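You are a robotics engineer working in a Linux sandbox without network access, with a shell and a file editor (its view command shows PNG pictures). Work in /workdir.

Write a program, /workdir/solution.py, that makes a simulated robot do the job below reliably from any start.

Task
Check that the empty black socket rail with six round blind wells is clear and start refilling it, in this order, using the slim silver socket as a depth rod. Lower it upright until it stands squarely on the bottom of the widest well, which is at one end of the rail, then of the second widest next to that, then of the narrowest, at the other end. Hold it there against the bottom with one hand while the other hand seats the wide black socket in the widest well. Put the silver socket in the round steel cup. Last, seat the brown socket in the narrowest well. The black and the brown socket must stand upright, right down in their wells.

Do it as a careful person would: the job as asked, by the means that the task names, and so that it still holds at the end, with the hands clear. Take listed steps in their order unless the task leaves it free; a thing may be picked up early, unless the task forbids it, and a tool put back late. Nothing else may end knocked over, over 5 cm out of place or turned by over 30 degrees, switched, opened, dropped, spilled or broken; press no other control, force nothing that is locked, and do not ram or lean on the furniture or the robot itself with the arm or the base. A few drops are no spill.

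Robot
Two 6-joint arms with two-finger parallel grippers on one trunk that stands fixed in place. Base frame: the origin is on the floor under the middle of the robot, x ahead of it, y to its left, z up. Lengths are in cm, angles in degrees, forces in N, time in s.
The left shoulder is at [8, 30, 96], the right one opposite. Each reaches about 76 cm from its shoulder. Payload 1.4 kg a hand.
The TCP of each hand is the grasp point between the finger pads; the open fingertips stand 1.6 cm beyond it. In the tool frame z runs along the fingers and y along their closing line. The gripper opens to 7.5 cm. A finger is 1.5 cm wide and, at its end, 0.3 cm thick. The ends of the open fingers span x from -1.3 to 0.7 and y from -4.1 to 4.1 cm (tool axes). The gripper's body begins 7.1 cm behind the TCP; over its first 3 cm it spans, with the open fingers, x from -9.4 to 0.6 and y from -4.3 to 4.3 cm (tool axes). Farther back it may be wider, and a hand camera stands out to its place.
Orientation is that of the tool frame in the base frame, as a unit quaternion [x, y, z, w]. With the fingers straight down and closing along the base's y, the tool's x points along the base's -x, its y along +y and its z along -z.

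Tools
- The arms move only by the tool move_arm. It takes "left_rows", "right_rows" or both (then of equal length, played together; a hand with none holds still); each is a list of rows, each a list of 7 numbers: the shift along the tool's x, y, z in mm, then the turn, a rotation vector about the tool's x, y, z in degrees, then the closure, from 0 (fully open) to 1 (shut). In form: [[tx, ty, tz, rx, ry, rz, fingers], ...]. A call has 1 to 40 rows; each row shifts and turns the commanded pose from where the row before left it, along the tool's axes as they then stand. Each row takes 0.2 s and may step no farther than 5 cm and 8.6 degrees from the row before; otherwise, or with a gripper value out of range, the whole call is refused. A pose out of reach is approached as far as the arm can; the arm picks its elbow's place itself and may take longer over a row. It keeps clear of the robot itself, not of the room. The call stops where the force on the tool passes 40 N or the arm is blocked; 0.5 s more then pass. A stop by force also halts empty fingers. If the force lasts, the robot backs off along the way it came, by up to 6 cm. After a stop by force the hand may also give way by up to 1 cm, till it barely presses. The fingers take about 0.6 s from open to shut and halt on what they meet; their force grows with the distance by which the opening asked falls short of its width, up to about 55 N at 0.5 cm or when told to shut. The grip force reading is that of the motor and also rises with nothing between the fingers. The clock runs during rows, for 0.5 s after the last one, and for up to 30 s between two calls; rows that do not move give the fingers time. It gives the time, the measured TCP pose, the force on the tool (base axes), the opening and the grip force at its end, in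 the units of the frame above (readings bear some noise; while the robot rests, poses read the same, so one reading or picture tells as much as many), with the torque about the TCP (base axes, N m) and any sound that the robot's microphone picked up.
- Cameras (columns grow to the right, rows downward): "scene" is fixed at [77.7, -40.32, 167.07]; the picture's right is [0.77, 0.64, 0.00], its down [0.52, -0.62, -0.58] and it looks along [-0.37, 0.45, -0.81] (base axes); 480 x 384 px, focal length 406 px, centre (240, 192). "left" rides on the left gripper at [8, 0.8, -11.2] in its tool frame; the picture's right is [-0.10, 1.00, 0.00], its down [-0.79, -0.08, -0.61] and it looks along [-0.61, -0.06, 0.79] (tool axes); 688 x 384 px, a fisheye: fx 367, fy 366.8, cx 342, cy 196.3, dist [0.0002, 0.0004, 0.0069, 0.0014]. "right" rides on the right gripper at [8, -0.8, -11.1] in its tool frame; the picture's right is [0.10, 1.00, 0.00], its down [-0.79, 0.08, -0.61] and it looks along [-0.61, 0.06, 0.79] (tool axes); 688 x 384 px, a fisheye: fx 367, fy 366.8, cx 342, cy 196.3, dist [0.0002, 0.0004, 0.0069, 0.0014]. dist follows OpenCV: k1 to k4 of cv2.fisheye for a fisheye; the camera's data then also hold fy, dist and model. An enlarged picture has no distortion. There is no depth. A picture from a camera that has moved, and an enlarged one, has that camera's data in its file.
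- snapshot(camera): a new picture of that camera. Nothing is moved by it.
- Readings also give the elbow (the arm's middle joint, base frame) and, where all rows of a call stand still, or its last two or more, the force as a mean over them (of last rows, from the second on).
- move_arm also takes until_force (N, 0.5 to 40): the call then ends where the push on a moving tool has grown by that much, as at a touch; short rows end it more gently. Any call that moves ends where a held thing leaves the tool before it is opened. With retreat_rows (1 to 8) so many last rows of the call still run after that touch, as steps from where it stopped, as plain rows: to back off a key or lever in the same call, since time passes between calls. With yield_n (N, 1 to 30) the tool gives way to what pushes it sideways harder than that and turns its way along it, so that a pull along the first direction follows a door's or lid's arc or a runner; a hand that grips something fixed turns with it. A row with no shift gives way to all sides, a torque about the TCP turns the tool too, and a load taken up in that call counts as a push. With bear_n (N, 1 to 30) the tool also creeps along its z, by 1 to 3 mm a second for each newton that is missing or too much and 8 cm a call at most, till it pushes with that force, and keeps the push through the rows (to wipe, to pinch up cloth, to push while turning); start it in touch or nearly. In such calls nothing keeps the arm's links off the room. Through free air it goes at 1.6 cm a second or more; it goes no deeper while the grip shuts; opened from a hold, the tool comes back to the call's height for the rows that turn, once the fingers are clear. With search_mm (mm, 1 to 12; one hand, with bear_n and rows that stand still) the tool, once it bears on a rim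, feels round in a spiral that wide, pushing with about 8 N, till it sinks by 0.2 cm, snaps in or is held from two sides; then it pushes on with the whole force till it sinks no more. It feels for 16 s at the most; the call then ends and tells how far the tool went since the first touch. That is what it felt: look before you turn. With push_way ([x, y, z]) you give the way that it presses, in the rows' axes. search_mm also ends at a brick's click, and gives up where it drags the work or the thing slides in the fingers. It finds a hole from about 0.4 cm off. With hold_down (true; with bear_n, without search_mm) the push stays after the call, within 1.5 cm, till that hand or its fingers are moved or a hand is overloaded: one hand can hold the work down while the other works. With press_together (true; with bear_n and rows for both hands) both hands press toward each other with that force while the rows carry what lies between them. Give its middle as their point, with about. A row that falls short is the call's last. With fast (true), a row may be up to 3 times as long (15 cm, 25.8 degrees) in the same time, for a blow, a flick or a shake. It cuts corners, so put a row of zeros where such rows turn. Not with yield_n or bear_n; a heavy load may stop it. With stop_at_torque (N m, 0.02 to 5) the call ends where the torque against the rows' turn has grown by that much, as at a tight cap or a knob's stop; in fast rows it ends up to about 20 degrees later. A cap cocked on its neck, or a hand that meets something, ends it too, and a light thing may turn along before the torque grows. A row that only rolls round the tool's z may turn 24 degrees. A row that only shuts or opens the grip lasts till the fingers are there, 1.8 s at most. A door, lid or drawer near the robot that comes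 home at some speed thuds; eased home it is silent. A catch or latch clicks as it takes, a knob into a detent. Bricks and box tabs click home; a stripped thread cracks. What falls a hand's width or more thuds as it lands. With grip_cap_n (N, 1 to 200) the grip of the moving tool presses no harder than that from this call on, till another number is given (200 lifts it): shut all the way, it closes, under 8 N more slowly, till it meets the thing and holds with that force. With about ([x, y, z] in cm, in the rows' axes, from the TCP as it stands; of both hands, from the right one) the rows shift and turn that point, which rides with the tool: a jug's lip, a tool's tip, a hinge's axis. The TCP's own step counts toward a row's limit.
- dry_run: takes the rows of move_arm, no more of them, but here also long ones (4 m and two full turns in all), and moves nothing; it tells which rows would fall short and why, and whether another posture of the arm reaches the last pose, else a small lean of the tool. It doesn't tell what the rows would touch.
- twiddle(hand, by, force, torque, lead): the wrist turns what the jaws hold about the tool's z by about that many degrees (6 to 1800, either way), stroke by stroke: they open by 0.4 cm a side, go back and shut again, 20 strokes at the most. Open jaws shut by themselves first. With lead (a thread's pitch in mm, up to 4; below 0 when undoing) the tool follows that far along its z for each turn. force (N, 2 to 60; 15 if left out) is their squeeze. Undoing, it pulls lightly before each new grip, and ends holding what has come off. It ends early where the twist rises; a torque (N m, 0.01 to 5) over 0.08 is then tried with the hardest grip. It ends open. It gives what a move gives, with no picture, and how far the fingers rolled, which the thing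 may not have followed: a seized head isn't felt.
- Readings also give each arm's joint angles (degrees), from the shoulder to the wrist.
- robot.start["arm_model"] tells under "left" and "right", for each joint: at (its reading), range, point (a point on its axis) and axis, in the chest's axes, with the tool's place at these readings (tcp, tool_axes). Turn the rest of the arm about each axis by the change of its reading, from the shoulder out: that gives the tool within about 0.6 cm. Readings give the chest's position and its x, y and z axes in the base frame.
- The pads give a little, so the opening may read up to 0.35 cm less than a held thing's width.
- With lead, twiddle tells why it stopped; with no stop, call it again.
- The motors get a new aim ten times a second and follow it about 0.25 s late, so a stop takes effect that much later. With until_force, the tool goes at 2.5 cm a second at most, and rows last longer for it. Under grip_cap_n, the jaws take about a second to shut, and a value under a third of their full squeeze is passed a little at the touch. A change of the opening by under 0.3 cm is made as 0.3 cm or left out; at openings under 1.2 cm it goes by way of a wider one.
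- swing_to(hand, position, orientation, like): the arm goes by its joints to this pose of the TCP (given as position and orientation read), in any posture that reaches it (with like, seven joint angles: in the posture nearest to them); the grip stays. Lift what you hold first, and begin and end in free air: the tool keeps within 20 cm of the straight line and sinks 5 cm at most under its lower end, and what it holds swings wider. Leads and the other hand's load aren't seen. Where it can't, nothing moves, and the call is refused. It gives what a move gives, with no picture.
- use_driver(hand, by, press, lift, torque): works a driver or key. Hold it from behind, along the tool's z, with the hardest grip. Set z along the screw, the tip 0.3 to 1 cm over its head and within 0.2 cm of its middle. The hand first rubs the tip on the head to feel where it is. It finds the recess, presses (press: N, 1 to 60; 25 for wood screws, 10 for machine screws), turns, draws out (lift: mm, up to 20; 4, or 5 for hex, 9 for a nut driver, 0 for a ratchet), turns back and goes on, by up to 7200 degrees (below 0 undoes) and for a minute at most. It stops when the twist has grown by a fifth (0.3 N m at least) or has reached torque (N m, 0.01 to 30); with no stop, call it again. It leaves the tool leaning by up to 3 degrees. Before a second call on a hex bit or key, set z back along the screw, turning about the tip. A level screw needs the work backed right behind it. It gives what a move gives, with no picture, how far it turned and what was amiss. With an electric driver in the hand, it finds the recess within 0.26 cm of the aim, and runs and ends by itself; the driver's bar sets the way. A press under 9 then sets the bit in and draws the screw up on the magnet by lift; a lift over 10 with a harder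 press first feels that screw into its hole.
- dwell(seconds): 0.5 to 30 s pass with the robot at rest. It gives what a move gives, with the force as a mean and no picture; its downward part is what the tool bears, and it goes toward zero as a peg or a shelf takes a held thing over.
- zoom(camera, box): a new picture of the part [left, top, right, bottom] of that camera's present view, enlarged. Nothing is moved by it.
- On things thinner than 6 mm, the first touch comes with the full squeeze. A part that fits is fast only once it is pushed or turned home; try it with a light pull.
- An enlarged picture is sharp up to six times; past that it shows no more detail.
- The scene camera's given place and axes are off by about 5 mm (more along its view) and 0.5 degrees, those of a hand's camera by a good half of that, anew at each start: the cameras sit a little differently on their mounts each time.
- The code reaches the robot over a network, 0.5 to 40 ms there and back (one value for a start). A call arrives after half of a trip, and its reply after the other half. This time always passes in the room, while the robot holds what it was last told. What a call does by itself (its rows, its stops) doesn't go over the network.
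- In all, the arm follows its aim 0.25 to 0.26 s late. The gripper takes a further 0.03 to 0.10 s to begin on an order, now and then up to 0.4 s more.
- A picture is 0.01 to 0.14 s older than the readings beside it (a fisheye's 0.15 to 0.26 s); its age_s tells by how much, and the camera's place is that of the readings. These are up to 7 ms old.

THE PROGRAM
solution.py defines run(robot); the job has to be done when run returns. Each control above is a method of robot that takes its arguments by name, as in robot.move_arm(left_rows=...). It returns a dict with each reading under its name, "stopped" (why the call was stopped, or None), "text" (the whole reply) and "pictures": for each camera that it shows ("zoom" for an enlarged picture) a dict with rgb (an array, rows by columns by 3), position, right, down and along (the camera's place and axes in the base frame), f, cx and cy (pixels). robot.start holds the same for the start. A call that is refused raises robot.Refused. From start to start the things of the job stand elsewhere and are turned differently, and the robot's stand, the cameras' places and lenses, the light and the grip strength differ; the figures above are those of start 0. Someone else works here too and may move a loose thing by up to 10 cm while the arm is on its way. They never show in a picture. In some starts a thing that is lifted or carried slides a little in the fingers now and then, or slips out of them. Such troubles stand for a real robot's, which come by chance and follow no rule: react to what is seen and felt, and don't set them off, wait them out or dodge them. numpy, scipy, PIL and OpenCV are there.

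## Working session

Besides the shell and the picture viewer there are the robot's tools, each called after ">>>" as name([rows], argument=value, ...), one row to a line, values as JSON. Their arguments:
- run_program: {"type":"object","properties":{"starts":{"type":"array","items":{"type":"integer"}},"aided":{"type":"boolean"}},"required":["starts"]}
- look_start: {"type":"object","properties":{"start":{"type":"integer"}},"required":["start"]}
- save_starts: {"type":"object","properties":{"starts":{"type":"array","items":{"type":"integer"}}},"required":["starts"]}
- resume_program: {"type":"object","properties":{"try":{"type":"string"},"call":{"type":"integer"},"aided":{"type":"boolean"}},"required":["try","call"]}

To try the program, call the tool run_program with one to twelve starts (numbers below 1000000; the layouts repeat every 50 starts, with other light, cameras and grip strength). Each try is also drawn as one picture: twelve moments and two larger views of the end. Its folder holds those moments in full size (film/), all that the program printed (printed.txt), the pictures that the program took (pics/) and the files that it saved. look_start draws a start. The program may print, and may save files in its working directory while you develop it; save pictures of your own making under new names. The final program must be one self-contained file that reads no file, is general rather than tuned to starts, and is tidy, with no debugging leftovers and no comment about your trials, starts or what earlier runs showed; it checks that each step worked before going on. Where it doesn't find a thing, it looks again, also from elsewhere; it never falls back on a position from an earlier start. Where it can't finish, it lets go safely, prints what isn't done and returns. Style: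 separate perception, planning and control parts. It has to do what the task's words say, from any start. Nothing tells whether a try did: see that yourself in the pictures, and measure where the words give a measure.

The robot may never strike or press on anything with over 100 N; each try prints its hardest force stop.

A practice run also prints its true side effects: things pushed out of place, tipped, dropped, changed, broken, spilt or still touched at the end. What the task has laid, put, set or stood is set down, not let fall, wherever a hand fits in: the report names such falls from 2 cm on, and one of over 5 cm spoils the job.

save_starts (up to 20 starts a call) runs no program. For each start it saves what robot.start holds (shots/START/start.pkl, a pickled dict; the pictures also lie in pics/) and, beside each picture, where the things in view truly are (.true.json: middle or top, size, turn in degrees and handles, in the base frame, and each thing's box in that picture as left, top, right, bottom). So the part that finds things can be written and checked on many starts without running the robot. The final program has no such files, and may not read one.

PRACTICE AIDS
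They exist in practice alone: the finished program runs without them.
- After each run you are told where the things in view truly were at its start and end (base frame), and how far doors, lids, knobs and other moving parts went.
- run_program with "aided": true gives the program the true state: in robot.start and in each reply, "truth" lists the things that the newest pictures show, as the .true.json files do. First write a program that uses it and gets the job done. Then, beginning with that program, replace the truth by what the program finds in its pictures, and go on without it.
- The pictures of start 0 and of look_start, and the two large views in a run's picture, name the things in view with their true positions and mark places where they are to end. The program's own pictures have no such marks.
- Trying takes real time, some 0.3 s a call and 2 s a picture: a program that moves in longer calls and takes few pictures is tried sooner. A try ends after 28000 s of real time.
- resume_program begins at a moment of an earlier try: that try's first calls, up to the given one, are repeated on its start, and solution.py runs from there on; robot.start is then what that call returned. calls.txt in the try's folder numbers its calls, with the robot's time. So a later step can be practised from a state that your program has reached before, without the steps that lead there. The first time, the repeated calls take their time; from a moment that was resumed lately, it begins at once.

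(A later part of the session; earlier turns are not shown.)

```bash
cd /workdir; awk '$1>=190 || $1=="!!" || $1=="MISHAP"' runs/030_start178/trace.txt | cut -c1-200 | tail -130; cat runs/030_start178/printed.txt | cut -c1-250
```

```text
  plan silver socket [45.77 -4.76 86.  ] cost 0.09 tilt 24 slant 0 bite 2.1
  plan silver socket [45.77  1.24 86.  ] cost 0.63 tilt 45 slant -0 bite 2.1
  plan silver socket [ 45.77 -10.76  86.  ] cost 0.09 tilt 24 slant -0 bite 2.1
  plan silver socket [45.77 -7.76 86.  ] cost 0.09 tilt 24 slant -0 bite 2.1
  plan silver socket [48.77  1.24 86.  ] cost 0.89 tilt 42 slant 25 bite 2.1
  plan silver socket [46.01 -4.98 86.  ] cost 0.09 tilt 24 slant -0 bite 2.1
  plan silver socket [46.01 -4.98 86.  ] cost 0.00 tilt 24 slant -0 bite 2.1
  plan black socket [42.99  9.22 86.  ] cost 1.03 tilt 45 slant -41 bite 1.9
  plan black socket [42.99  9.22 86.  ] cost 0.68 tilt 42 slant 0 bite 1.9
  190 sight l black  sc 0.77 sh 1.00 ppc  88 tipz 90.35 d [ 0.05  0.11 -0.05] [-0.2  0.2 -0. ] err [-1.75 -0.1   1.27] [ 1.1 -4.7  2.2] 
  193 sight l black  sc 0.69 sh 1.00 ppc 102 tipz 88.32 d [ 0.   -0.02  0.03] [-0.2 -0.2 -0. ] err [-1.76 -0.12  1.27] [ 1.2 -4.9  2.2] 
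  197 sight l black  sc 0.72 sh 1.00 ppc 112 tipz 87.73 d [-0.   -0.04  0.03] [-0.2 -0.4 -0. ] err [-1.77 -0.15  1.29] [ 1.2 -5.4  2.2] 
  198 sight l black  sc 0.72 sh 1.00 ppc 122 tipz 87.73 d [-0.01  0.01 -0.  ] [ 0. -0.  0.] err [-1.78 -0.15  1.29] [ 1.2 -5.4  2.2] 
  202 grip  l black  sc 0.68/0.68 mer 0.43/0.44 sh 0.64 w 3.0 foot [ 1.19 -0.    2.45] d [-0.02 -0.03 -0.01] 0.7 lean 0.6 true 0 est-true [-0.05 -0.1   0.05]
203 END pick left t=235.8 black socket [44.3  8.7 89.7] 0 rel [ 0.68 16.21  2.2 ] silver [-8.55 -0.2   0.4 ] 0 
  205 grip  r silver sc 0.80/0.80 mer 0.38/0.39 sh 0.48 w 1.37 foot [1.6  0.01 4.36] d [ 0.01  0.01 -0.01] 0.1 lean 1.0 true 0 est-true [-0.09  0.02  0.03]
  206 sight r socket sc 0.75 sh 0.47 ppc  53 tipz 86.42 d [ 0.03  0.01 -0.02] [-0.   0.1  0. ] err [-1.2  -0.41 -0.9 ] [0.5 6.  0.3] 
  206 ramp [3.   4.43]
  !! 208 stopped in row 11 (left hand): the held thing left the tool; the commanded pose is now the measured one 
  208 settle l 1 calls EXC [ 3.4   0.38 -1.41] 3.5
208 END seat left t=242.8 black socket [56.2 10.9 87.5] 90 rel [8.54 7.01 0.  ] silver [-8.5  -0.29  0.4 ] 0 EXC
MISHAP 208 Mishap: the left arm stopped: stopped in row 11 (left hand): the held thing left the tool; the commanded pose is now the measured one.
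  224 find socket rail (array([56.93,  0.53, 86.  ]), array([-0.,  0.,  1.])) true [58.   0.  87.1] 0 -120.0 sc 0.68 sh 1.00 next 0.49
  224 find steel cup (array([ 55.3, -33.8,  86. ]), array([ 0., -0.,  1.])) true [ 56.4 -34.6  88.5] 0 47.0 sc 0.63 sh 1.00 next 0.27
  224 find black socket (array([55.09, 11.52, 87.59]), array([0.42, 0.91, 0.  ])) true [56.2 10.9 87.5] 90 -25.0 sc 0.78 sh 1.00 next 0.76
  224 find brown socket None true [ 45.3 -20.   88. ] 0 -106.0 sc 0.24 sh 1.00 next 0.24
  plan black socket [54.46 10.15 87.59] (inf, None)
  shunt (array([54.62, 11.73, 88.68]), array([50.59,  6.89, 88.68]), 'turn 13 tilt 30')
  227 sight l black  sc 0.64 sh 1.00 ppc  35 tipz 97.12 d [-0.32  0.63  0.28] [-0.6  0.3 -1.8] err [-1.22  0.4   1.21] [ 2.1 -3.2  2.6] 
  230 sight l black  sc 0.59 sh 1.00 ppc  75 tipz 92.35 d [-0.1  -0.21 -0.35] [ 0.5 -0.2  0.6] err [-1.32  0.17  0.87] [ 1.3 -3.2  2.3] 
  232 sight l black  sc 0.52 sh 1.00 ppc 101 tipz 90.50 d [-0.08 -0.05 -0.04] [ 0.3 -0.1 -0. ] err [-1.41  0.12  0.82] [ 1.1 -3.2  2.4] 
  237 settle l 5 calls False [ 0.13 -0.05  0.27] 0.3
  238 sight l black  sc 0.53 sh 1.00 ppc 106 tipz 88.19 d [-0.08 -0.14  0.06] [ 0.1 -0.1  0.1] err [-1.48 -0.02  0.9 ] [ 0.9 -3.2  2.4] 
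  242 sight l black  sc 0.55 sh 1.00 ppc 118 tipz 87.88 d [-0.16  0.06  0.13] [ 0. -0. -0.] err [-1.65  0.05  1.02] [ 0.9 -3.2  2.4] 
  244 sight l black  sc 0.54 sh 1.00 ppc 128 tipz 87.85 d [0.03 0.04 0.03] [ 0.1 -0.   0. ] err [-1.63  0.09  1.04] [ 0.8 -3.2  2.4] 
  248 grip  l black  sc 0.63/0.63 mer 0.49/0.49 sh 0.78 w 2.94 foot [ 0.06 -1.47  1.27] d [-0.05  0.09  0.03] 1.1 lean 89.6 true 90 est-true [-0.05 -0.15  0.2 ]
249 END pick left t=305.3 black socket [56.1 11.1 89.2] 90 rel [8.66 7.2  1.7 ] silver [-8.55 -0.2   0.4 ] 0 
  249 ramp [3. 3.]
  261 sink l 11 calls load [-0.38  0.2  -1.03] miss [-0.04  0.03 -0.06] 0.5
264 END let_down left t=322.6 black socket [52.6  6.5 87.5] 90 rel [2.93 7.93 0.  ] silver [-8.55 -0.2   0.4 ] 1 
  280 find socket rail (array([56.93,  0.53, 86.  ]), array([0., 0., 1.])) true [58.   0.  87.1] 0 -120.0 sc 0.71 sh 1.00 next 0.51
  280 find steel cup (array([ 55.3 , -33.79,  86.  ]), array([ 0., -0.,  1.])) true [ 56.4 -34.6  88.5] 0 47.0 sc 0.63 sh 1.00 next 0.25
  280 find black socket (array([51.45,  7.11, 87.59]), array([0.21, 0.98, 0.  ])) true [52.6  6.5 87.5] 90 -12.0 sc 0.77 sh 1.00 next 0.73
  280 find brown socket None true [ 45.3 -20.   88. ] 0 -106.0 sc 0.24 sh 1.00 next 0.21
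  plan black socket [51.14  5.64 87.59] cost 0.89 tilt 42 slant -77 bite 1.4
  plan black socket [51.14  5.64 87.59] cost 0.89 tilt 42 slant -77 bite 1.4
  282 sight l black  sc 0.77 sh 0.64 ppc  37 tipz 95.86 d [-2.19  0.04 -1.07] [-3.9  0.8  0.4] err [-1.5   0.44  0.7 ] [1.  0.8 2.1] 
  plan black socket [51.14  5.64 87.59] (inf, None)
  287 sight l black  sc 0.76 sh 1.00 ppc  72 tipz 92.08 d [-1.39  0.18 -0.45] [-0.2  0.  -0.4] err [-2.89  0.59  0.28] [0.7 1.  2.4] 
  291 settle l 4 calls True [ 0.44 -0.32  0.38] 0.2
  292 sight l black  sc 0.68 sh 0.78 ppc  79 tipz 90.10 d [-1.44  0.31  0.01] [ 0.7 -0.2  0.3] err [-4.34  0.88  0.26] [1.  0.2 2.2] 
  297 settle l 5 calls False [ 2.01 -0.69  0.95] 2.2
  298 sight l black  sc 0.68 sh 1.00 ppc  87 tipz 88.74 d [ 1.4  -0.16  1.14] [-0.1  0.  -1.7] err [-2.92  0.71  1.57] [-0.2  0.2  3.5] 
  301 settle l 3 calls EXC [-0.95 -0.29 -3.86] 3.2
301 END pick left t=384.9 silver socket [53.9 -7.5 88.9] 1 rel [-8.55 -0.2   0.4 ] silver [-8.55 -0.2   0.4 ] 1 EXC
MISHAP 301 Mishap: the left hand can't get where it should.
  307 settle l 5 calls True [0.41 0.22 0.2 ] 1.1
  312 settle l 5 calls True [ 0.44 -0.22  0.45] 0.7
  324 find socket rail (array([56.93,  0.54, 86.  ]), array([-0.,  0.,  1.])) true [58.   0.  87.1] 0 -120.0 sc 0.71 sh 1.00 next 0.51
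  324 find steel cup (array([ 55.3, -33.8,  86. ]), array([ 0., -0.,  1.])) true [ 56.4 -34.6  88.5] 0 47.0 sc 0.64 sh 1.00 next 0.28
  324 find black socket None true [50.8  6.7 87.5] 90 -8.0 sc 0.37 sh 1.00 next 0.36
  324 find brown socket None true [ 45.3 -20.   88. ] 0 -106.0 sc 0.36 sh 1.00 next 0.28
  329 settle l 3 calls EXC [-8.37  1.5   5.89] 109.0
MISHAP 329 Mishap: the left hand can't get where it should.
  342 find socket rail (array([56.93,  0.54, 86.  ]), array([-0.,  0.,  1.])) true [58.   0.  87.1] 0 -120.0 sc 0.70 sh 1.00 next 0.51
  342 find steel cup (array([ 55.31, -33.8 ,  86.  ]), array([ 0., -0.,  1.])) true [ 56.4 -34.6  88.5] 0 47.0 sc 0.63 sh 1.00 next 0.28
  342 find black socket None true [50.8  6.7 87.5] 90 -8.0 sc 0.40 sh 1.00 next 0.37
  342 find brown socket None true [ 45.3 -20.   88. ] 0 -106.0 sc 0.39 sh 1.00 next 0.25
  345 settle l 3 calls EXC [-5.53  1.69  4.66] 81.4
MISHAP 345 Mishap: the left hand can't get where it should.
  358 find socket rail (array([56.93,  0.54, 86.  ]), array([-0., -0.,  1.])) true [58.   0.  87.1] 0 -120.0 sc 0.70 sh 1.00 next 0.51
  358 find steel cup (array([ 55.3 , -33.79,  86.  ]), array([ 0., -0.,  1.])) true [ 56.4 -34.6  88.5] 0 47.0 sc 0.63 sh 1.00 next 0.27
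  358 find black socket None true [50.8  6.7 87.5] 90 -8.0 sc 0.42 sh 1.00 next 0.40
  358 find brown socket None true [ 45.3 -20.   88. ] 0 -106.0 sc 0.33 sh 1.00 next 0.24
  361 find black socket None true [50.8  6.7 87.5] 90 -8.0 sc 0.47 sh 1.00 next 0.33
  364 find black socket None true [50.8  6.7 87.5] 90 -8.0 sc 0.39 sh 1.00 next 0.32
  367 find black socket None true [50.8  6.7 87.5] 90 -8.0 sc 0.34 sh 1.00 next 0.28
  370 find black socket None true [50.8  6.7 87.5] 90 -8.0 sc 0.31 sh 1.00 next 0.27
  373 find black socket None true [50.8  6.7 87.5] 90 -8.0 sc 0.41 sh 1.00 next 0.35
  386 find socket rail (array([56.93,  0.54, 86.  ]), array([-0.,  0.,  1.])) true [58.   0.  87.1] 0 -120.0 sc 0.70 sh 1.00 next 0.51
  386 find steel cup (array([ 55.3, -33.8,  86. ]), array([ 0., -0.,  1.])) true [ 56.4 -34.6  88.5] 0 47.0 sc 0.63 sh 1.00 next 0.26
  386 find black socket (array([49.68,  7.24, 87.59]), array([0.15, 0.99, 0.  ])) true [50.8  6.7 87.5] 90 -8.0 sc 0.73 sh 1.00 next 0.69
  386 find brown socket None true [ 45.3 -20.   88. ] 0 -106.0 sc 0.24 sh 1.00 next 0.23
  plan black socket [49.46  5.76 87.59] cost 0.89 tilt 42 slant -72 bite 1.4
  plan black socket [49.46  5.76 87.59] cost 0.89 tilt 42 slant -72 bite 1.4
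  388 sight l black  sc 0.75 sh 1.00 ppc  34 tipz 97.87 d [-0.27  0.32  0.67] [-1.6  0.2 -0.6] err [-0.93  0.45  0.95] [-0.4  1.7  1.2] 
  plan black socket [49.46  5.76 87.59] cost 0.89 tilt 42 slant -72 bite 1.4
  392 sight l black  sc 0.81 sh 1.00 ppc  70 tipz 92.53 d [-0.63 -0.13 -0.18] [ 0.5 -0.1 -0.4] err [-1.54  0.28  0.8 ] [-0.7  1.2  1.5] 
  394 sight l black  sc 0.77 sh 1.00 ppc 101 tipz 90.54 d [-0.2   0.11 -0.02] [ 0.5 -0.1  0. ] err [-1.75  0.37  0.77] [-0.7  0.8  1.4] 
  398 sight l black  sc 0.79 sh 1.00 ppc 106 tipz 88.11 d [-0.16  0.16 -0.03] [-0.   0.   0.1] err [-1.91  0.54  0.74] [-0.6  0.8  1.3] 
  403 settle l 5 calls False [-0.09 -0.02 -0.51] 1.0
  404 sight l black  sc 0.78 sh 1.00 ppc 116 tipz 88.10 d [ 0.08  0.16 -0.03] [-0.   0.   0.2] err [-1.83  0.68  0.73] [-0.4  0.8  1.2] 
  409 settle l 5 calls False [-0.19 -0.17 -0.66] 1.4
  410 sight l black  sc 0.78 sh 1.00 ppc 115 tipz 88.33 d [0.07 0.07 0.07] [ 0.  -0.   0.2] err [-1.77  0.76  0.78] [-0.3  0.8  1. ] 
410 END pick left t=585.0 silver socket [53.9 -7.5 88.9] 0 rel [-8.55 -0.2   0.4 ] silver [-8.55 -0.2   0.4 ] 0 EXC
MISHAP 410 Mishap: the left hand did not get round the black socket.
  427 find socket rail (array([56.93,  0.54, 86.  ]), array([-0.,  0.,  1.])) true [58.   0.  87.1] 0 -120.0 sc 0.70 sh 1.00 next 0.51
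  427 find steel cup (array([ 55.3 , -33.79,  86.  ]), array([ 0., -0.,  1.])) true [ 56.4 -34.6  88.5] 0 47.0 sc 0.63 sh 1.00 next 0.27
  427 find black socket None true [50.8  6.7 87.5] 90 -8.0 sc 0.40 sh 1.00 next 0.38
  427 find brown socket None true [ 45.3 -20.   88. ] 0 -106.0 sc 0.39 sh 1.00 next 0.23
  430 find black socket None true [50.8  6.7 87.5] 90 -8.0 sc 0.47 sh 1.00 next 0.36
  433 find black socket None true [50.8  6.7 87.5] 90 -8.0 sc 0.48 sh 1.00 next 0.35
  436 find black socket None true [50.8  6.7 87.5] 90 -8.0 sc 0.34 sh 1.00 next 0.30
  439 find black socket None true [50.8  6.7 87.5] 90 -8.0 sc 0.35 sh 1.00 next 0.34
  442 find black socket None true [50.8  6.7 87.5] 90 -8.0 sc 0.31 sh 1.00 next 0.29
  445 find black socket None true [50.8  6.7 87.5] 90 -8.0 sc 0.43 sh 1.00 next 0.36
  458 find socket rail (array([56.93,  0.54, 86.  ]), array([-0.,  0.,  1.])) true [58.   0.  87.1] 0 -120.0 sc 0.70 sh 1.00 next 0.51
  458 find steel cup (array([ 55.3 , -33.79,  86.  ]), array([ 0., -0.,  1.])) true [ 56.4 -34.6  88.5] 0 47.0 sc 0.63 sh 1.00 next 0.25
  458 find black socket (array([49.68,  7.24, 87.59]), array([0.15, 0.99, 0.  ])) true [50.8  6.7 87.5] 90 -8.0 sc 0.73 sh 1.00 next 0.69
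  458 find brown socket None true [ 45.3 -20.   88. ] 0 -106.0 sc 0.26 sh 1.00 next 0.22
  plan black socket [49.46  5.76 87.59] cost 0.89 tilt 42 slant -72 bite 1.4
  plan black socket [49.46  5.76 87.59] cost 0.89 tilt 42 slant -72 bite 1.4
  460 sight l black  sc 0.76 sh 1.00 ppc  35 tipz 97.54 d [ 0.14 -0.06  0.49] [-1.3  0.2 -0.6] err [-0.92  0.43  0.94] [-0.6  1.7  1.1] 
  plan black socket [49.46  5.76 87.59] cost 0.89 tilt 42 slant -72 bite 1.4
  464 sight l black  sc 0.81 sh 1.00 ppc  69 tipz 92.69 d [-0.58 -0.13 -0.11] [ 0.5 -0.1 -0.3] err [-1.49  0.28  0.84] [-0.8  1.3  1.3] 
  466 sight l black  sc 0.77 sh 1.00 ppc 100 tipz 90.35 d [-0.25  0.13 -0.09] [ 0.5 -0.1 -0.1] err [-1.74  0.38  0.76] [-0.8  0.8  1.3] 
  469 sight l black  sc 0.79 sh 1.00 ppc 108 tipz 88.18 d [-0.19  0.09 -0.01] [ 0. -0.  0.] err [-1.93  0.48  0.75] [-0.8  0.8  1.3] 
  474 settle l 5 calls False [-0.08 -0.02 -0.64] 0.9
  475 sight l black  sc 0.78 sh 1.00 ppc 115 tipz 88.25 d [0.06 0.23 0.  ] [ 0.1 -0.   0.3] err [-1.87  0.7   0.76] [-0.6  0.7  1.1] 
  480 settle l 5 calls False [-0.12 -0.21 -0.64] 1.1
  481 sight l black  sc 0.77 sh 1.00 ppc 116 tipz 88.26 d [0.07 0.06 0.01] [-0.1  0.   0.3] err [-1.79  0.76  0.77] [-0.5  0.8  0.9] 
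481 END pick left t=718.0 silver socket [53.8 -7.5 88.9] 0 rel [-8.6  -0.11  0.4 ] silver [-8.6  -0.11  0.4 ] 0 EXC
MISHAP 481 Mishap: the left hand did not get round the black socket.
  489 ramp [5.13 5.13]
  492 grip  r silver sc 0.72/0.72 mer 0.57/0.57 sh 0.79 w 1.37 foot [1.61 0.   4.35] d [ 0. -0. -0.] 0.1 lean 1.2 true 3 est-true [0.43 0.26 0.45]
  494 grip  r silver sc 0.77/0.77 mer 0.62/0.62 sh 0.80 w 1.37 foot [1.61 0.   4.35] d [ 0. -0.  0.] 0.0 lean 0.1 true 2 est-true [0.49 0.24 0.52]
  506 sink r 12 calls load [-0.31 -0.24 -0.97] miss [ 0.   -0.06 -0.32] 0.5
  511 sight r silver sc 0.73 sh 1.00 ppc  42 tipz 92.63 d [ 0.11  0.16 -0.37] [-2.  1. -0.] err [-0.57 -0.21 -0.89] [ 1.2  5.6 -0.3] 
512 END stand right t=758.6 silver socket [46.9 -3.  88.5] 0 rel [-8.15  8.11  0.  ] silver [-8.15  8.11  0.  ] 0 
MISHAP 514 Gave up (the left hand did not get round the black socket). Not done: seat the black socket while the silver one is held down; put the silver socket in the cup; seat the brown socket.
208 Mishap: the left arm stopped: stopped in row 11 (left hand): the held thing left the tool; the commanded pose is now the measured one.
301 Mishap: the left hand can't get where it should.
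329 Mishap: the left hand can't get where it should.
345 Mishap: the left hand can't get where it should.
410 Mishap: the left hand did not get round the black socket.
481 Mishap: the left hand did not get round the black socket.
514 Gave up (the left hand did not get round the black socket). Not done: seat the black socket while the silver one is held down; put the silver socket in the cup; seat the brown socket.
```

View /workdir/runs/030_start178/film.png

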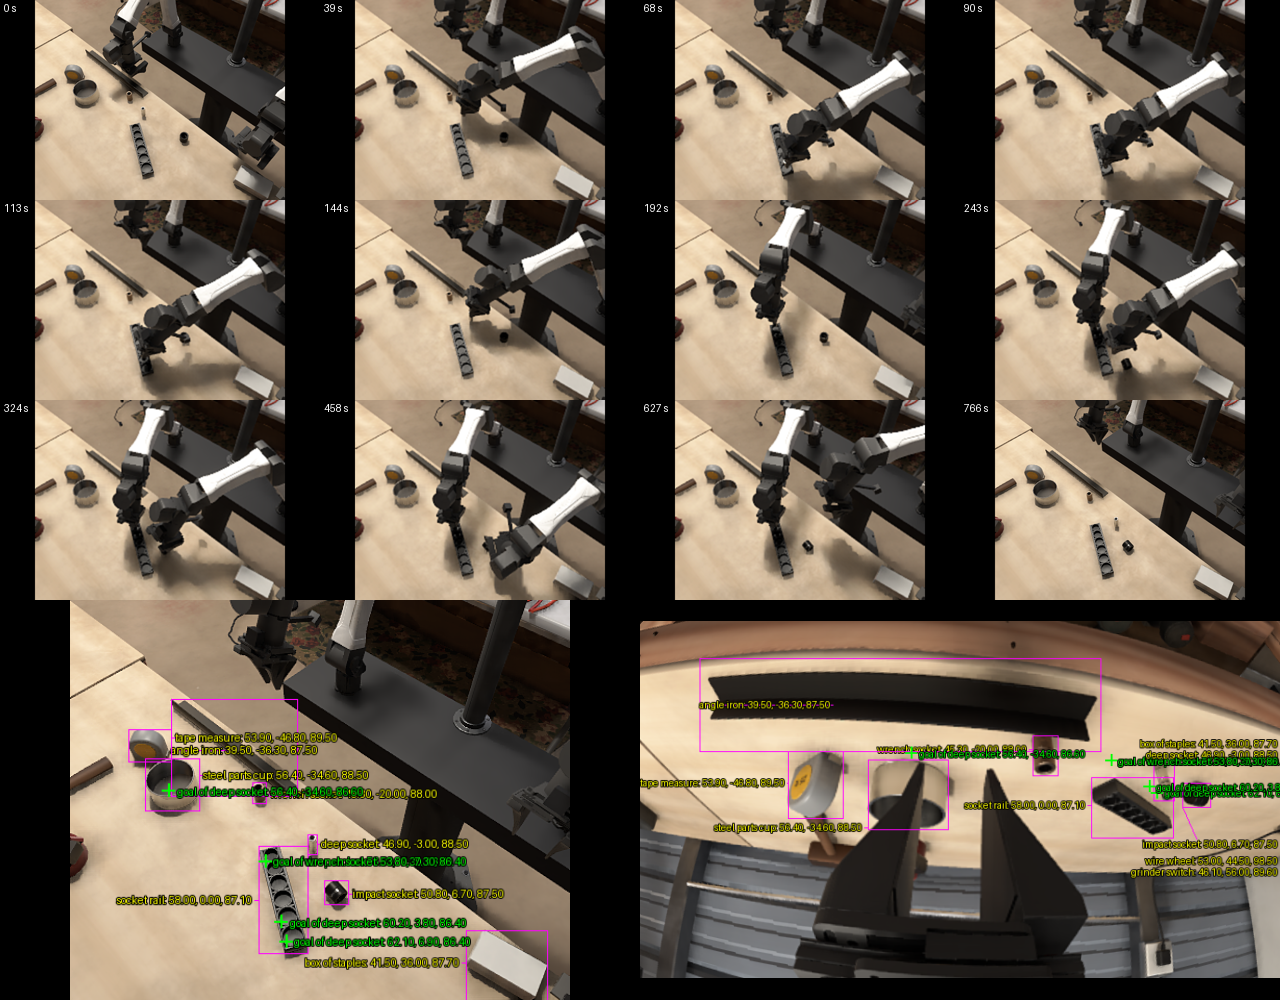

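```bash
cd /workdir; ls dev; sed -n 1,200p dev/trace.py 2>/dev/null | head -220; sed -n 275,346p runs/030_start178/calls.txt | cut -c1-160
```

```text
P.pkl
a.png
alias.py
b.png
build.sh
bundle.py
cal.py
cal2.py
cal3.py
cal4.py
cm.pkl
core.py
e1.py
e2.py
e3.py
e4.py
e5.py
e6.py
ed.py
errs.py
explib.py
fit0.py
kin.py
lay.py
lean.py
ly.sh
m0.png
m12.png
m24.png
m36.png
mk.sh
mkset.py
mont.py
mv.py
mv2.py
mv3.py
prog.py
railmove.py
shapes_cal.py
slides.py
sum.sh
t_cup.py
t_find.py
t_first.py
t_loc.py
t_lying.py
t_plan.py
t_scene.py
tab.py
tl.py
trace.py
trav.py
v1.py
v10.py
v11.py
v12.py
v13.py
v14.py
v15.py
v16.py
v17.py
v18.py
v19.py
v2.py
v3.py
v4.py
v5.py
v6.py
v7.py
v8.py
v9.py
x1.py
x20.py
x22.py


# ---------------- development tracing (not part of the final program) ----------------
import pickle as _pk, traceback as _tb
np.set_printoptions(suppress=True, precision=2, linewidth=200)
_N = {'silver socket': 'deep socket', 'black socket': 'impact socket', 'brown socket': 'wrench socket', 'socket rail': 'socket rail', 'steel cup': 'steel parts cup'}
_S = dict(n=0, truth={}, fits=[], moves=[], out=[], t=0)
def _p(*a): _S['out'].append(' '.join(str(x) for x in a))
class _Rob:
    def __init__(s, r): s._r = r; s.start = r.start; s.Refused = r.Refused; s._t(r.start)
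    def _t(s, o):
        for t in o.get('truth') or []: _S['truth'][t['name']] = t
    def __getattr__(s, name):
        def f(**kw):
            o = getattr(s._r, name)(**kw); _S['n'] += 1; s._t(o); _S['t'] = o.get('time', _S['t'])
            if name != 'zoom': _S['moves'].append((_S['n'], name, kw, {k: v for k, v in o.items() if k not in ('pictures', 'text', 'truth')}))
            if o.get('stopped') or 'thud' in o.get('text', ''): _p('  !!', _S['n'], o.get('stopped'), o['text'][-200:] if 'thud' in o['text'] else '')
            return o
        return f
def _true(shape):
    t = _S['truth'].get(_N[shape.name])
    return (np.array(t['centre']), t['tilt']) if t else (np.full(3, np.nan), -1)
def _rel(s):
    tr = _S['truth'].get('socket rail')
    if not tr: return None
    return Pose(np.array(tr['centre']) - 1.1 * UP, yaw(tr['yaw'] + 180)).inverse() @ _true(s)[0] - s.height / 2 * UP
_loc = locate
def locate(view, shape, belief, radius, floor=-np.inf):
    m = _loc(view, shape, belief, radius, floor); _S['m'] = m; _S.setdefault('ms', []).append(m); _S['v'] = view; _S['b'] = (belief, radius, floor); return m
def _keep(kind, hand, shape, pose):
    v = _S['v']; b, r, fl = _S['b']
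    _S['fits'].append(dict(n=_S['n'], kind=kind, side=hand.side, shape=getattr(shape, 'name', 'fingers'), cam=(v.pose.p, v.pose.R), f=v.f, c=v.centre + .5, jpg=cv2.imencode('.png', v.rgb)[1],
        blocked=cv2.imencode('.png', np.clip(v.blocked_beyond * 4, 0, 255).astype(np.uint8))[1], belief=(b.pose.p, b.pose.R, b.cov, b.pivot), radius=r, floor=fl, pose=(pose.p, pose.R), truth=dict(_S['truth'])))
def _wrap(cls, name, after=None, before=None):
    g = getattr(cls, name)
    def f(self, *a, **k):
        pre = before(self, *a, **k) if before else None
        r = 'EXC'
        try: r = g(self, *a, **k); return r
        finally:
            if after: after(self, pre, r, *a, **k)
    setattr(cls, name, f)
def _sight(h, pre, r, shape, *a):
    m = _S['m']; _keep('sight', h, shape, m.pose); d = h.arm.pose
    _p(f'  {_S["n"]:3d} sight {h.side[0]} {shape.name[:6]} sc {m.score:.2f} sh {m.share:.2f} ppc {_S["v"].pixels_per_cm(m.pose.p):3.0f} tipz {(d @ h.arm.tip)[2]:.2f} d', d.p - pre.p, np.degrees(turn_vector(d.R @ pre.R.T)).round(1), 'err', d.p - h.arm.reading.p, np.degrees(turn_vector(h.arm.error.R)).round(1), 'FAIL' if r == 'EXC' else '')
_wrap(Hand, 'sight', _sight, lambda h, *a: h.arm.pose)
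def _grip(h, pre, r, *a, **k):
    if r == 'EXC': return
    a_, b_ = _S['ms'][-2:]; g = h.grip.pose; s = h.arm.pose @ g; _keep('grip', h, h.held, s); c, t = _true(h.held); e = s @ (h.held.height / 2 * UP) - c
    if RAIL in h.world.places:
        rel = h.world.places[RAIL]; tr = _S['truth']['socket rail']; Tr = Pose(np.array(tr['centre']) - 1.1 * UP, yaw(tr['yaw'] + 180)); e = Tr @ rel.inverse() @ s @ (h.held.height / 2 * UP) - c
    o = h.arm.reach.outward(s.p); e = np.array([e @ o, e @ np.cross(UP, o), e[2]])
    _p(f'  {_S["n"]:3d} grip  {h.side[0]} {h.held.name[:6]} sc {a_.score:.2f}/{b_.score:.2f} mer {a_.merit:.2f}/{b_.merit:.2f} sh {a_.share:.2f} w {h.arm.width} foot', g.p, 'd', g.p - pre.p, f'{degrees_between(g.axis, pre.axis):.1f} lean {s.lean:.1f} true {t} est-true', e)
_wrap(Hand, 'check_grip', _grip, lambda h, *a, **k: h.grip.pose)
_wrap(HandCamera, 'check_mount', lambda c, pre, r: (_keep('mount', c, FINGERS, _S['m'].pose), _p('  mount', c.side, f'{_S["m"].score:.2f}', _S['m'].pose.p)))
_wrap(Arm, 'settle', lambda a, pre, r, goal, *x, **k: _p(f'  {_S["n"]:3d} settle {a.side[0]} {_S["n"] - pre} calls {r}', a.miss(goal)[0], f'{np.degrees(np.linalg.norm(a.miss(goal)[1])):.1f}') if r is not True or _S['n'] - pre > 3 else 0, lambda *a, **k: _S['n'])
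_wrap(Arm, 'sink', lambda a, pre, r, goal, *x: _p(f'  {_S["n"]:3d} sink {a.side[0]} {_S["n"] - pre} calls load',a.load[:3],'miss', a.miss(goal)[0], f'{np.degrees(np.linalg.norm(a.miss(goal)[1])):.1f}'), lambda *a, **k: _S['n'])
_wrap(Planner, 'shunt', lambda p, pre, r, *a: (_S.update(quiet=0), _p('  shunt', None if r is None or r == 'EXC' else (r[0].p, r[1].p, f'turn {r[0].gap(r[1])[1]:.0f} tilt {degrees_between(r[0].axis, -UP):.0f}'))), lambda *a: _S.update(quiet=1))
_wrap(Planner, 'grasp', lambda p, pre, r, s, *a: _S.get('quiet') or _p('  plan', s.name, a[0].p, r if r == 'EXC' or r[1] is None else f'cost {r[0]:.2f} tilt {degrees_between(r[1].axis, -UP):.0f} slant {np.degrees(np.arctan2(*r[1].axis[1::-1])) - p.reach.bearing(r[1].p):.0f} bite {86 + s.height - (r[1] @ FINGERTIP)[2]:.1f}'))
for _m in ('pick', 'sound', 'seat', 'stand', 'put_in_cup', 'let_down'):
    def _end(h, pre, r, *a, _m=_m, **k):
        s = h.held or pre or SILVER
        if _S['truth'] and r != 'EXC': h.arm.robot.zoom(camera='scene', box=[0, 0, 480, 384])
        _p(f'{_S["n"]:3d} END {_m} {h.side} t={_S["t"]}', s.name, *_true(s), 'rel', _rel(s), 'silver', _rel(SILVER), _true(SILVER)[1], 'EXC' if r == 'EXC' else '')
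    _wrap(Hand, _m, _end, lambda h, *a, **k: h.held)
def _seat(h, pre, r, well, s):
    if r == 'EXC': return
    m, k = _S['ms'][-2:]; _keep('seat', h, s, m.pose); _p(f'  {_S["n"]:3d} seat? {s.name} sc {m.score:.2f}/{k.score:.2f} sh {m.share:.2f} lean {m.pose.lean:.1f}', m.pose.p - h.world.bottom(well), [bool(x) for x in r])
_wrap(Hand, 'look_into', _seat)
_wrap(Planner, 'ramp', lambda h, pre, r, *g: _p(f'  {_S["n"]:3d} ramp', np.array(r)))
_print = print
def print(*a): _p('MISHAP', _S['n'], *a); _print(_S['n'], *a)
_fnd = find
def find(view, shape, *a, **k):
    _S['ms'] = []; r = _fnd(view, shape, *a, **k); ms = sorted(_S['ms'], key=lambda m: -m.merit)
    other = [m for m in ms if np.linalg.norm(m.pose.p - ms[0].pose.p) > 2.5 or (shape is RAIL and m.pose.gap(ms[0].pose)[1] > 30)]
    _p(f'  {_S["n"]:3d} find', shape.name, (r @ (getattr(shape, 'height', 0) / 2 * UP), r.axis) if r else None, 'true', *_true(shape), _S['truth'].get(_N[shape.name], {}).get('yaw'), f'sc {ms[0].score:.2f} sh {ms[0].share:.2f}' if ms else '', f'next {other[0].score:.2f}' if other else '')
    if _S.get('lastv') is not view: _S['lastv'] = view; _S['fits'].append(dict(n=_S['n'], kind='survey', cam=(view.pose.p, view.pose.R), f=view.f, c=view.centre + .5, jpg=cv2.imencode('.png', view.rgb)[1], truth=dict(_S['truth'])))
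    return r
_run = run
def run(robot):
    try: _run(_Rob(robot))
    except Exception: _p(_tb.format_exc()); print(_tb.format_exc()[-300:])
    open('trace.txt', 'w').write('\n'.join(_S['out']) + '\n'); _pk.dump(dict(fits=_S['fits'], moves=_S['moves']), open('trace.pkl', 'wb'))
275 330.7 s zoom
276 330.7 s zoom
277 330.8 s zoom
278 330.8 s zoom
279 330.8 s zoom
280 330.8 s zoom
281 363.4 s move_arm
282 363.4 s zoom
283 365.9 s move_arm
284 367.6 s move_arm
285 368.8 s move_arm
286 369.9 s move_arm
287 369.9 s zoom
288 372.3 s move_arm
289 373.4 s move_arm
290 374.1 s move_arm
291 375.2 s move_arm
292 375.3 s zoom
293 377.0 s move_arm
294 378.1 s move_arm
295 378.9 s move_arm
296 379.6 s move_arm
297 380.4 s move_arm
298 380.4 s zoom
299 382.3 s move_arm
300 383.8 s move_arm
301 384.9 s move_arm
302 386.4 s dwell
303 387.8 s move_arm
304 389.1 s move_arm
305 390.0 s move_arm
306 390.7 s move_arm
307 391.6 s move_arm
308 392.4 s move_arm
309 393.6 s move_arm
310 394.3 s move_arm
311 395.5 s move_arm
312 396.6 s move_arm
313 396.6 s zoom
314 396.7 s zoom
315 396.7 s zoom
316 396.7 s zoom
317 396.7 s zoom
318 396.8 s zoom
319 396.8 s zoom
320 396.8 s zoom
321 396.8 s zoom
322 396.8 s zoom
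323 396.9 s zoom
324 396.9 s zoom
325 422.8 s move_arm
326 423.9 s move_arm
327 425.9 s move_arm
328 427.4 s move_arm
329 428.9 s move_arm
330 430.4 s dwell
331 430.4 s zoom
332 430.5 s zoom
333 430.5 s zoom
334 430.5 s zoom
335 430.5 s zoom
336 430.6 s zoom
337 430.6 s zoom
338 430.6 s zoom
339 430.6 s zoom
340 430.7 s zoom
341 430.7 s zoom
342 430.7 s zoom
343 457.9 s move_arm
344 459.6 s move_arm
345 461.5 s move_arm
346 463.1 s dwell
```

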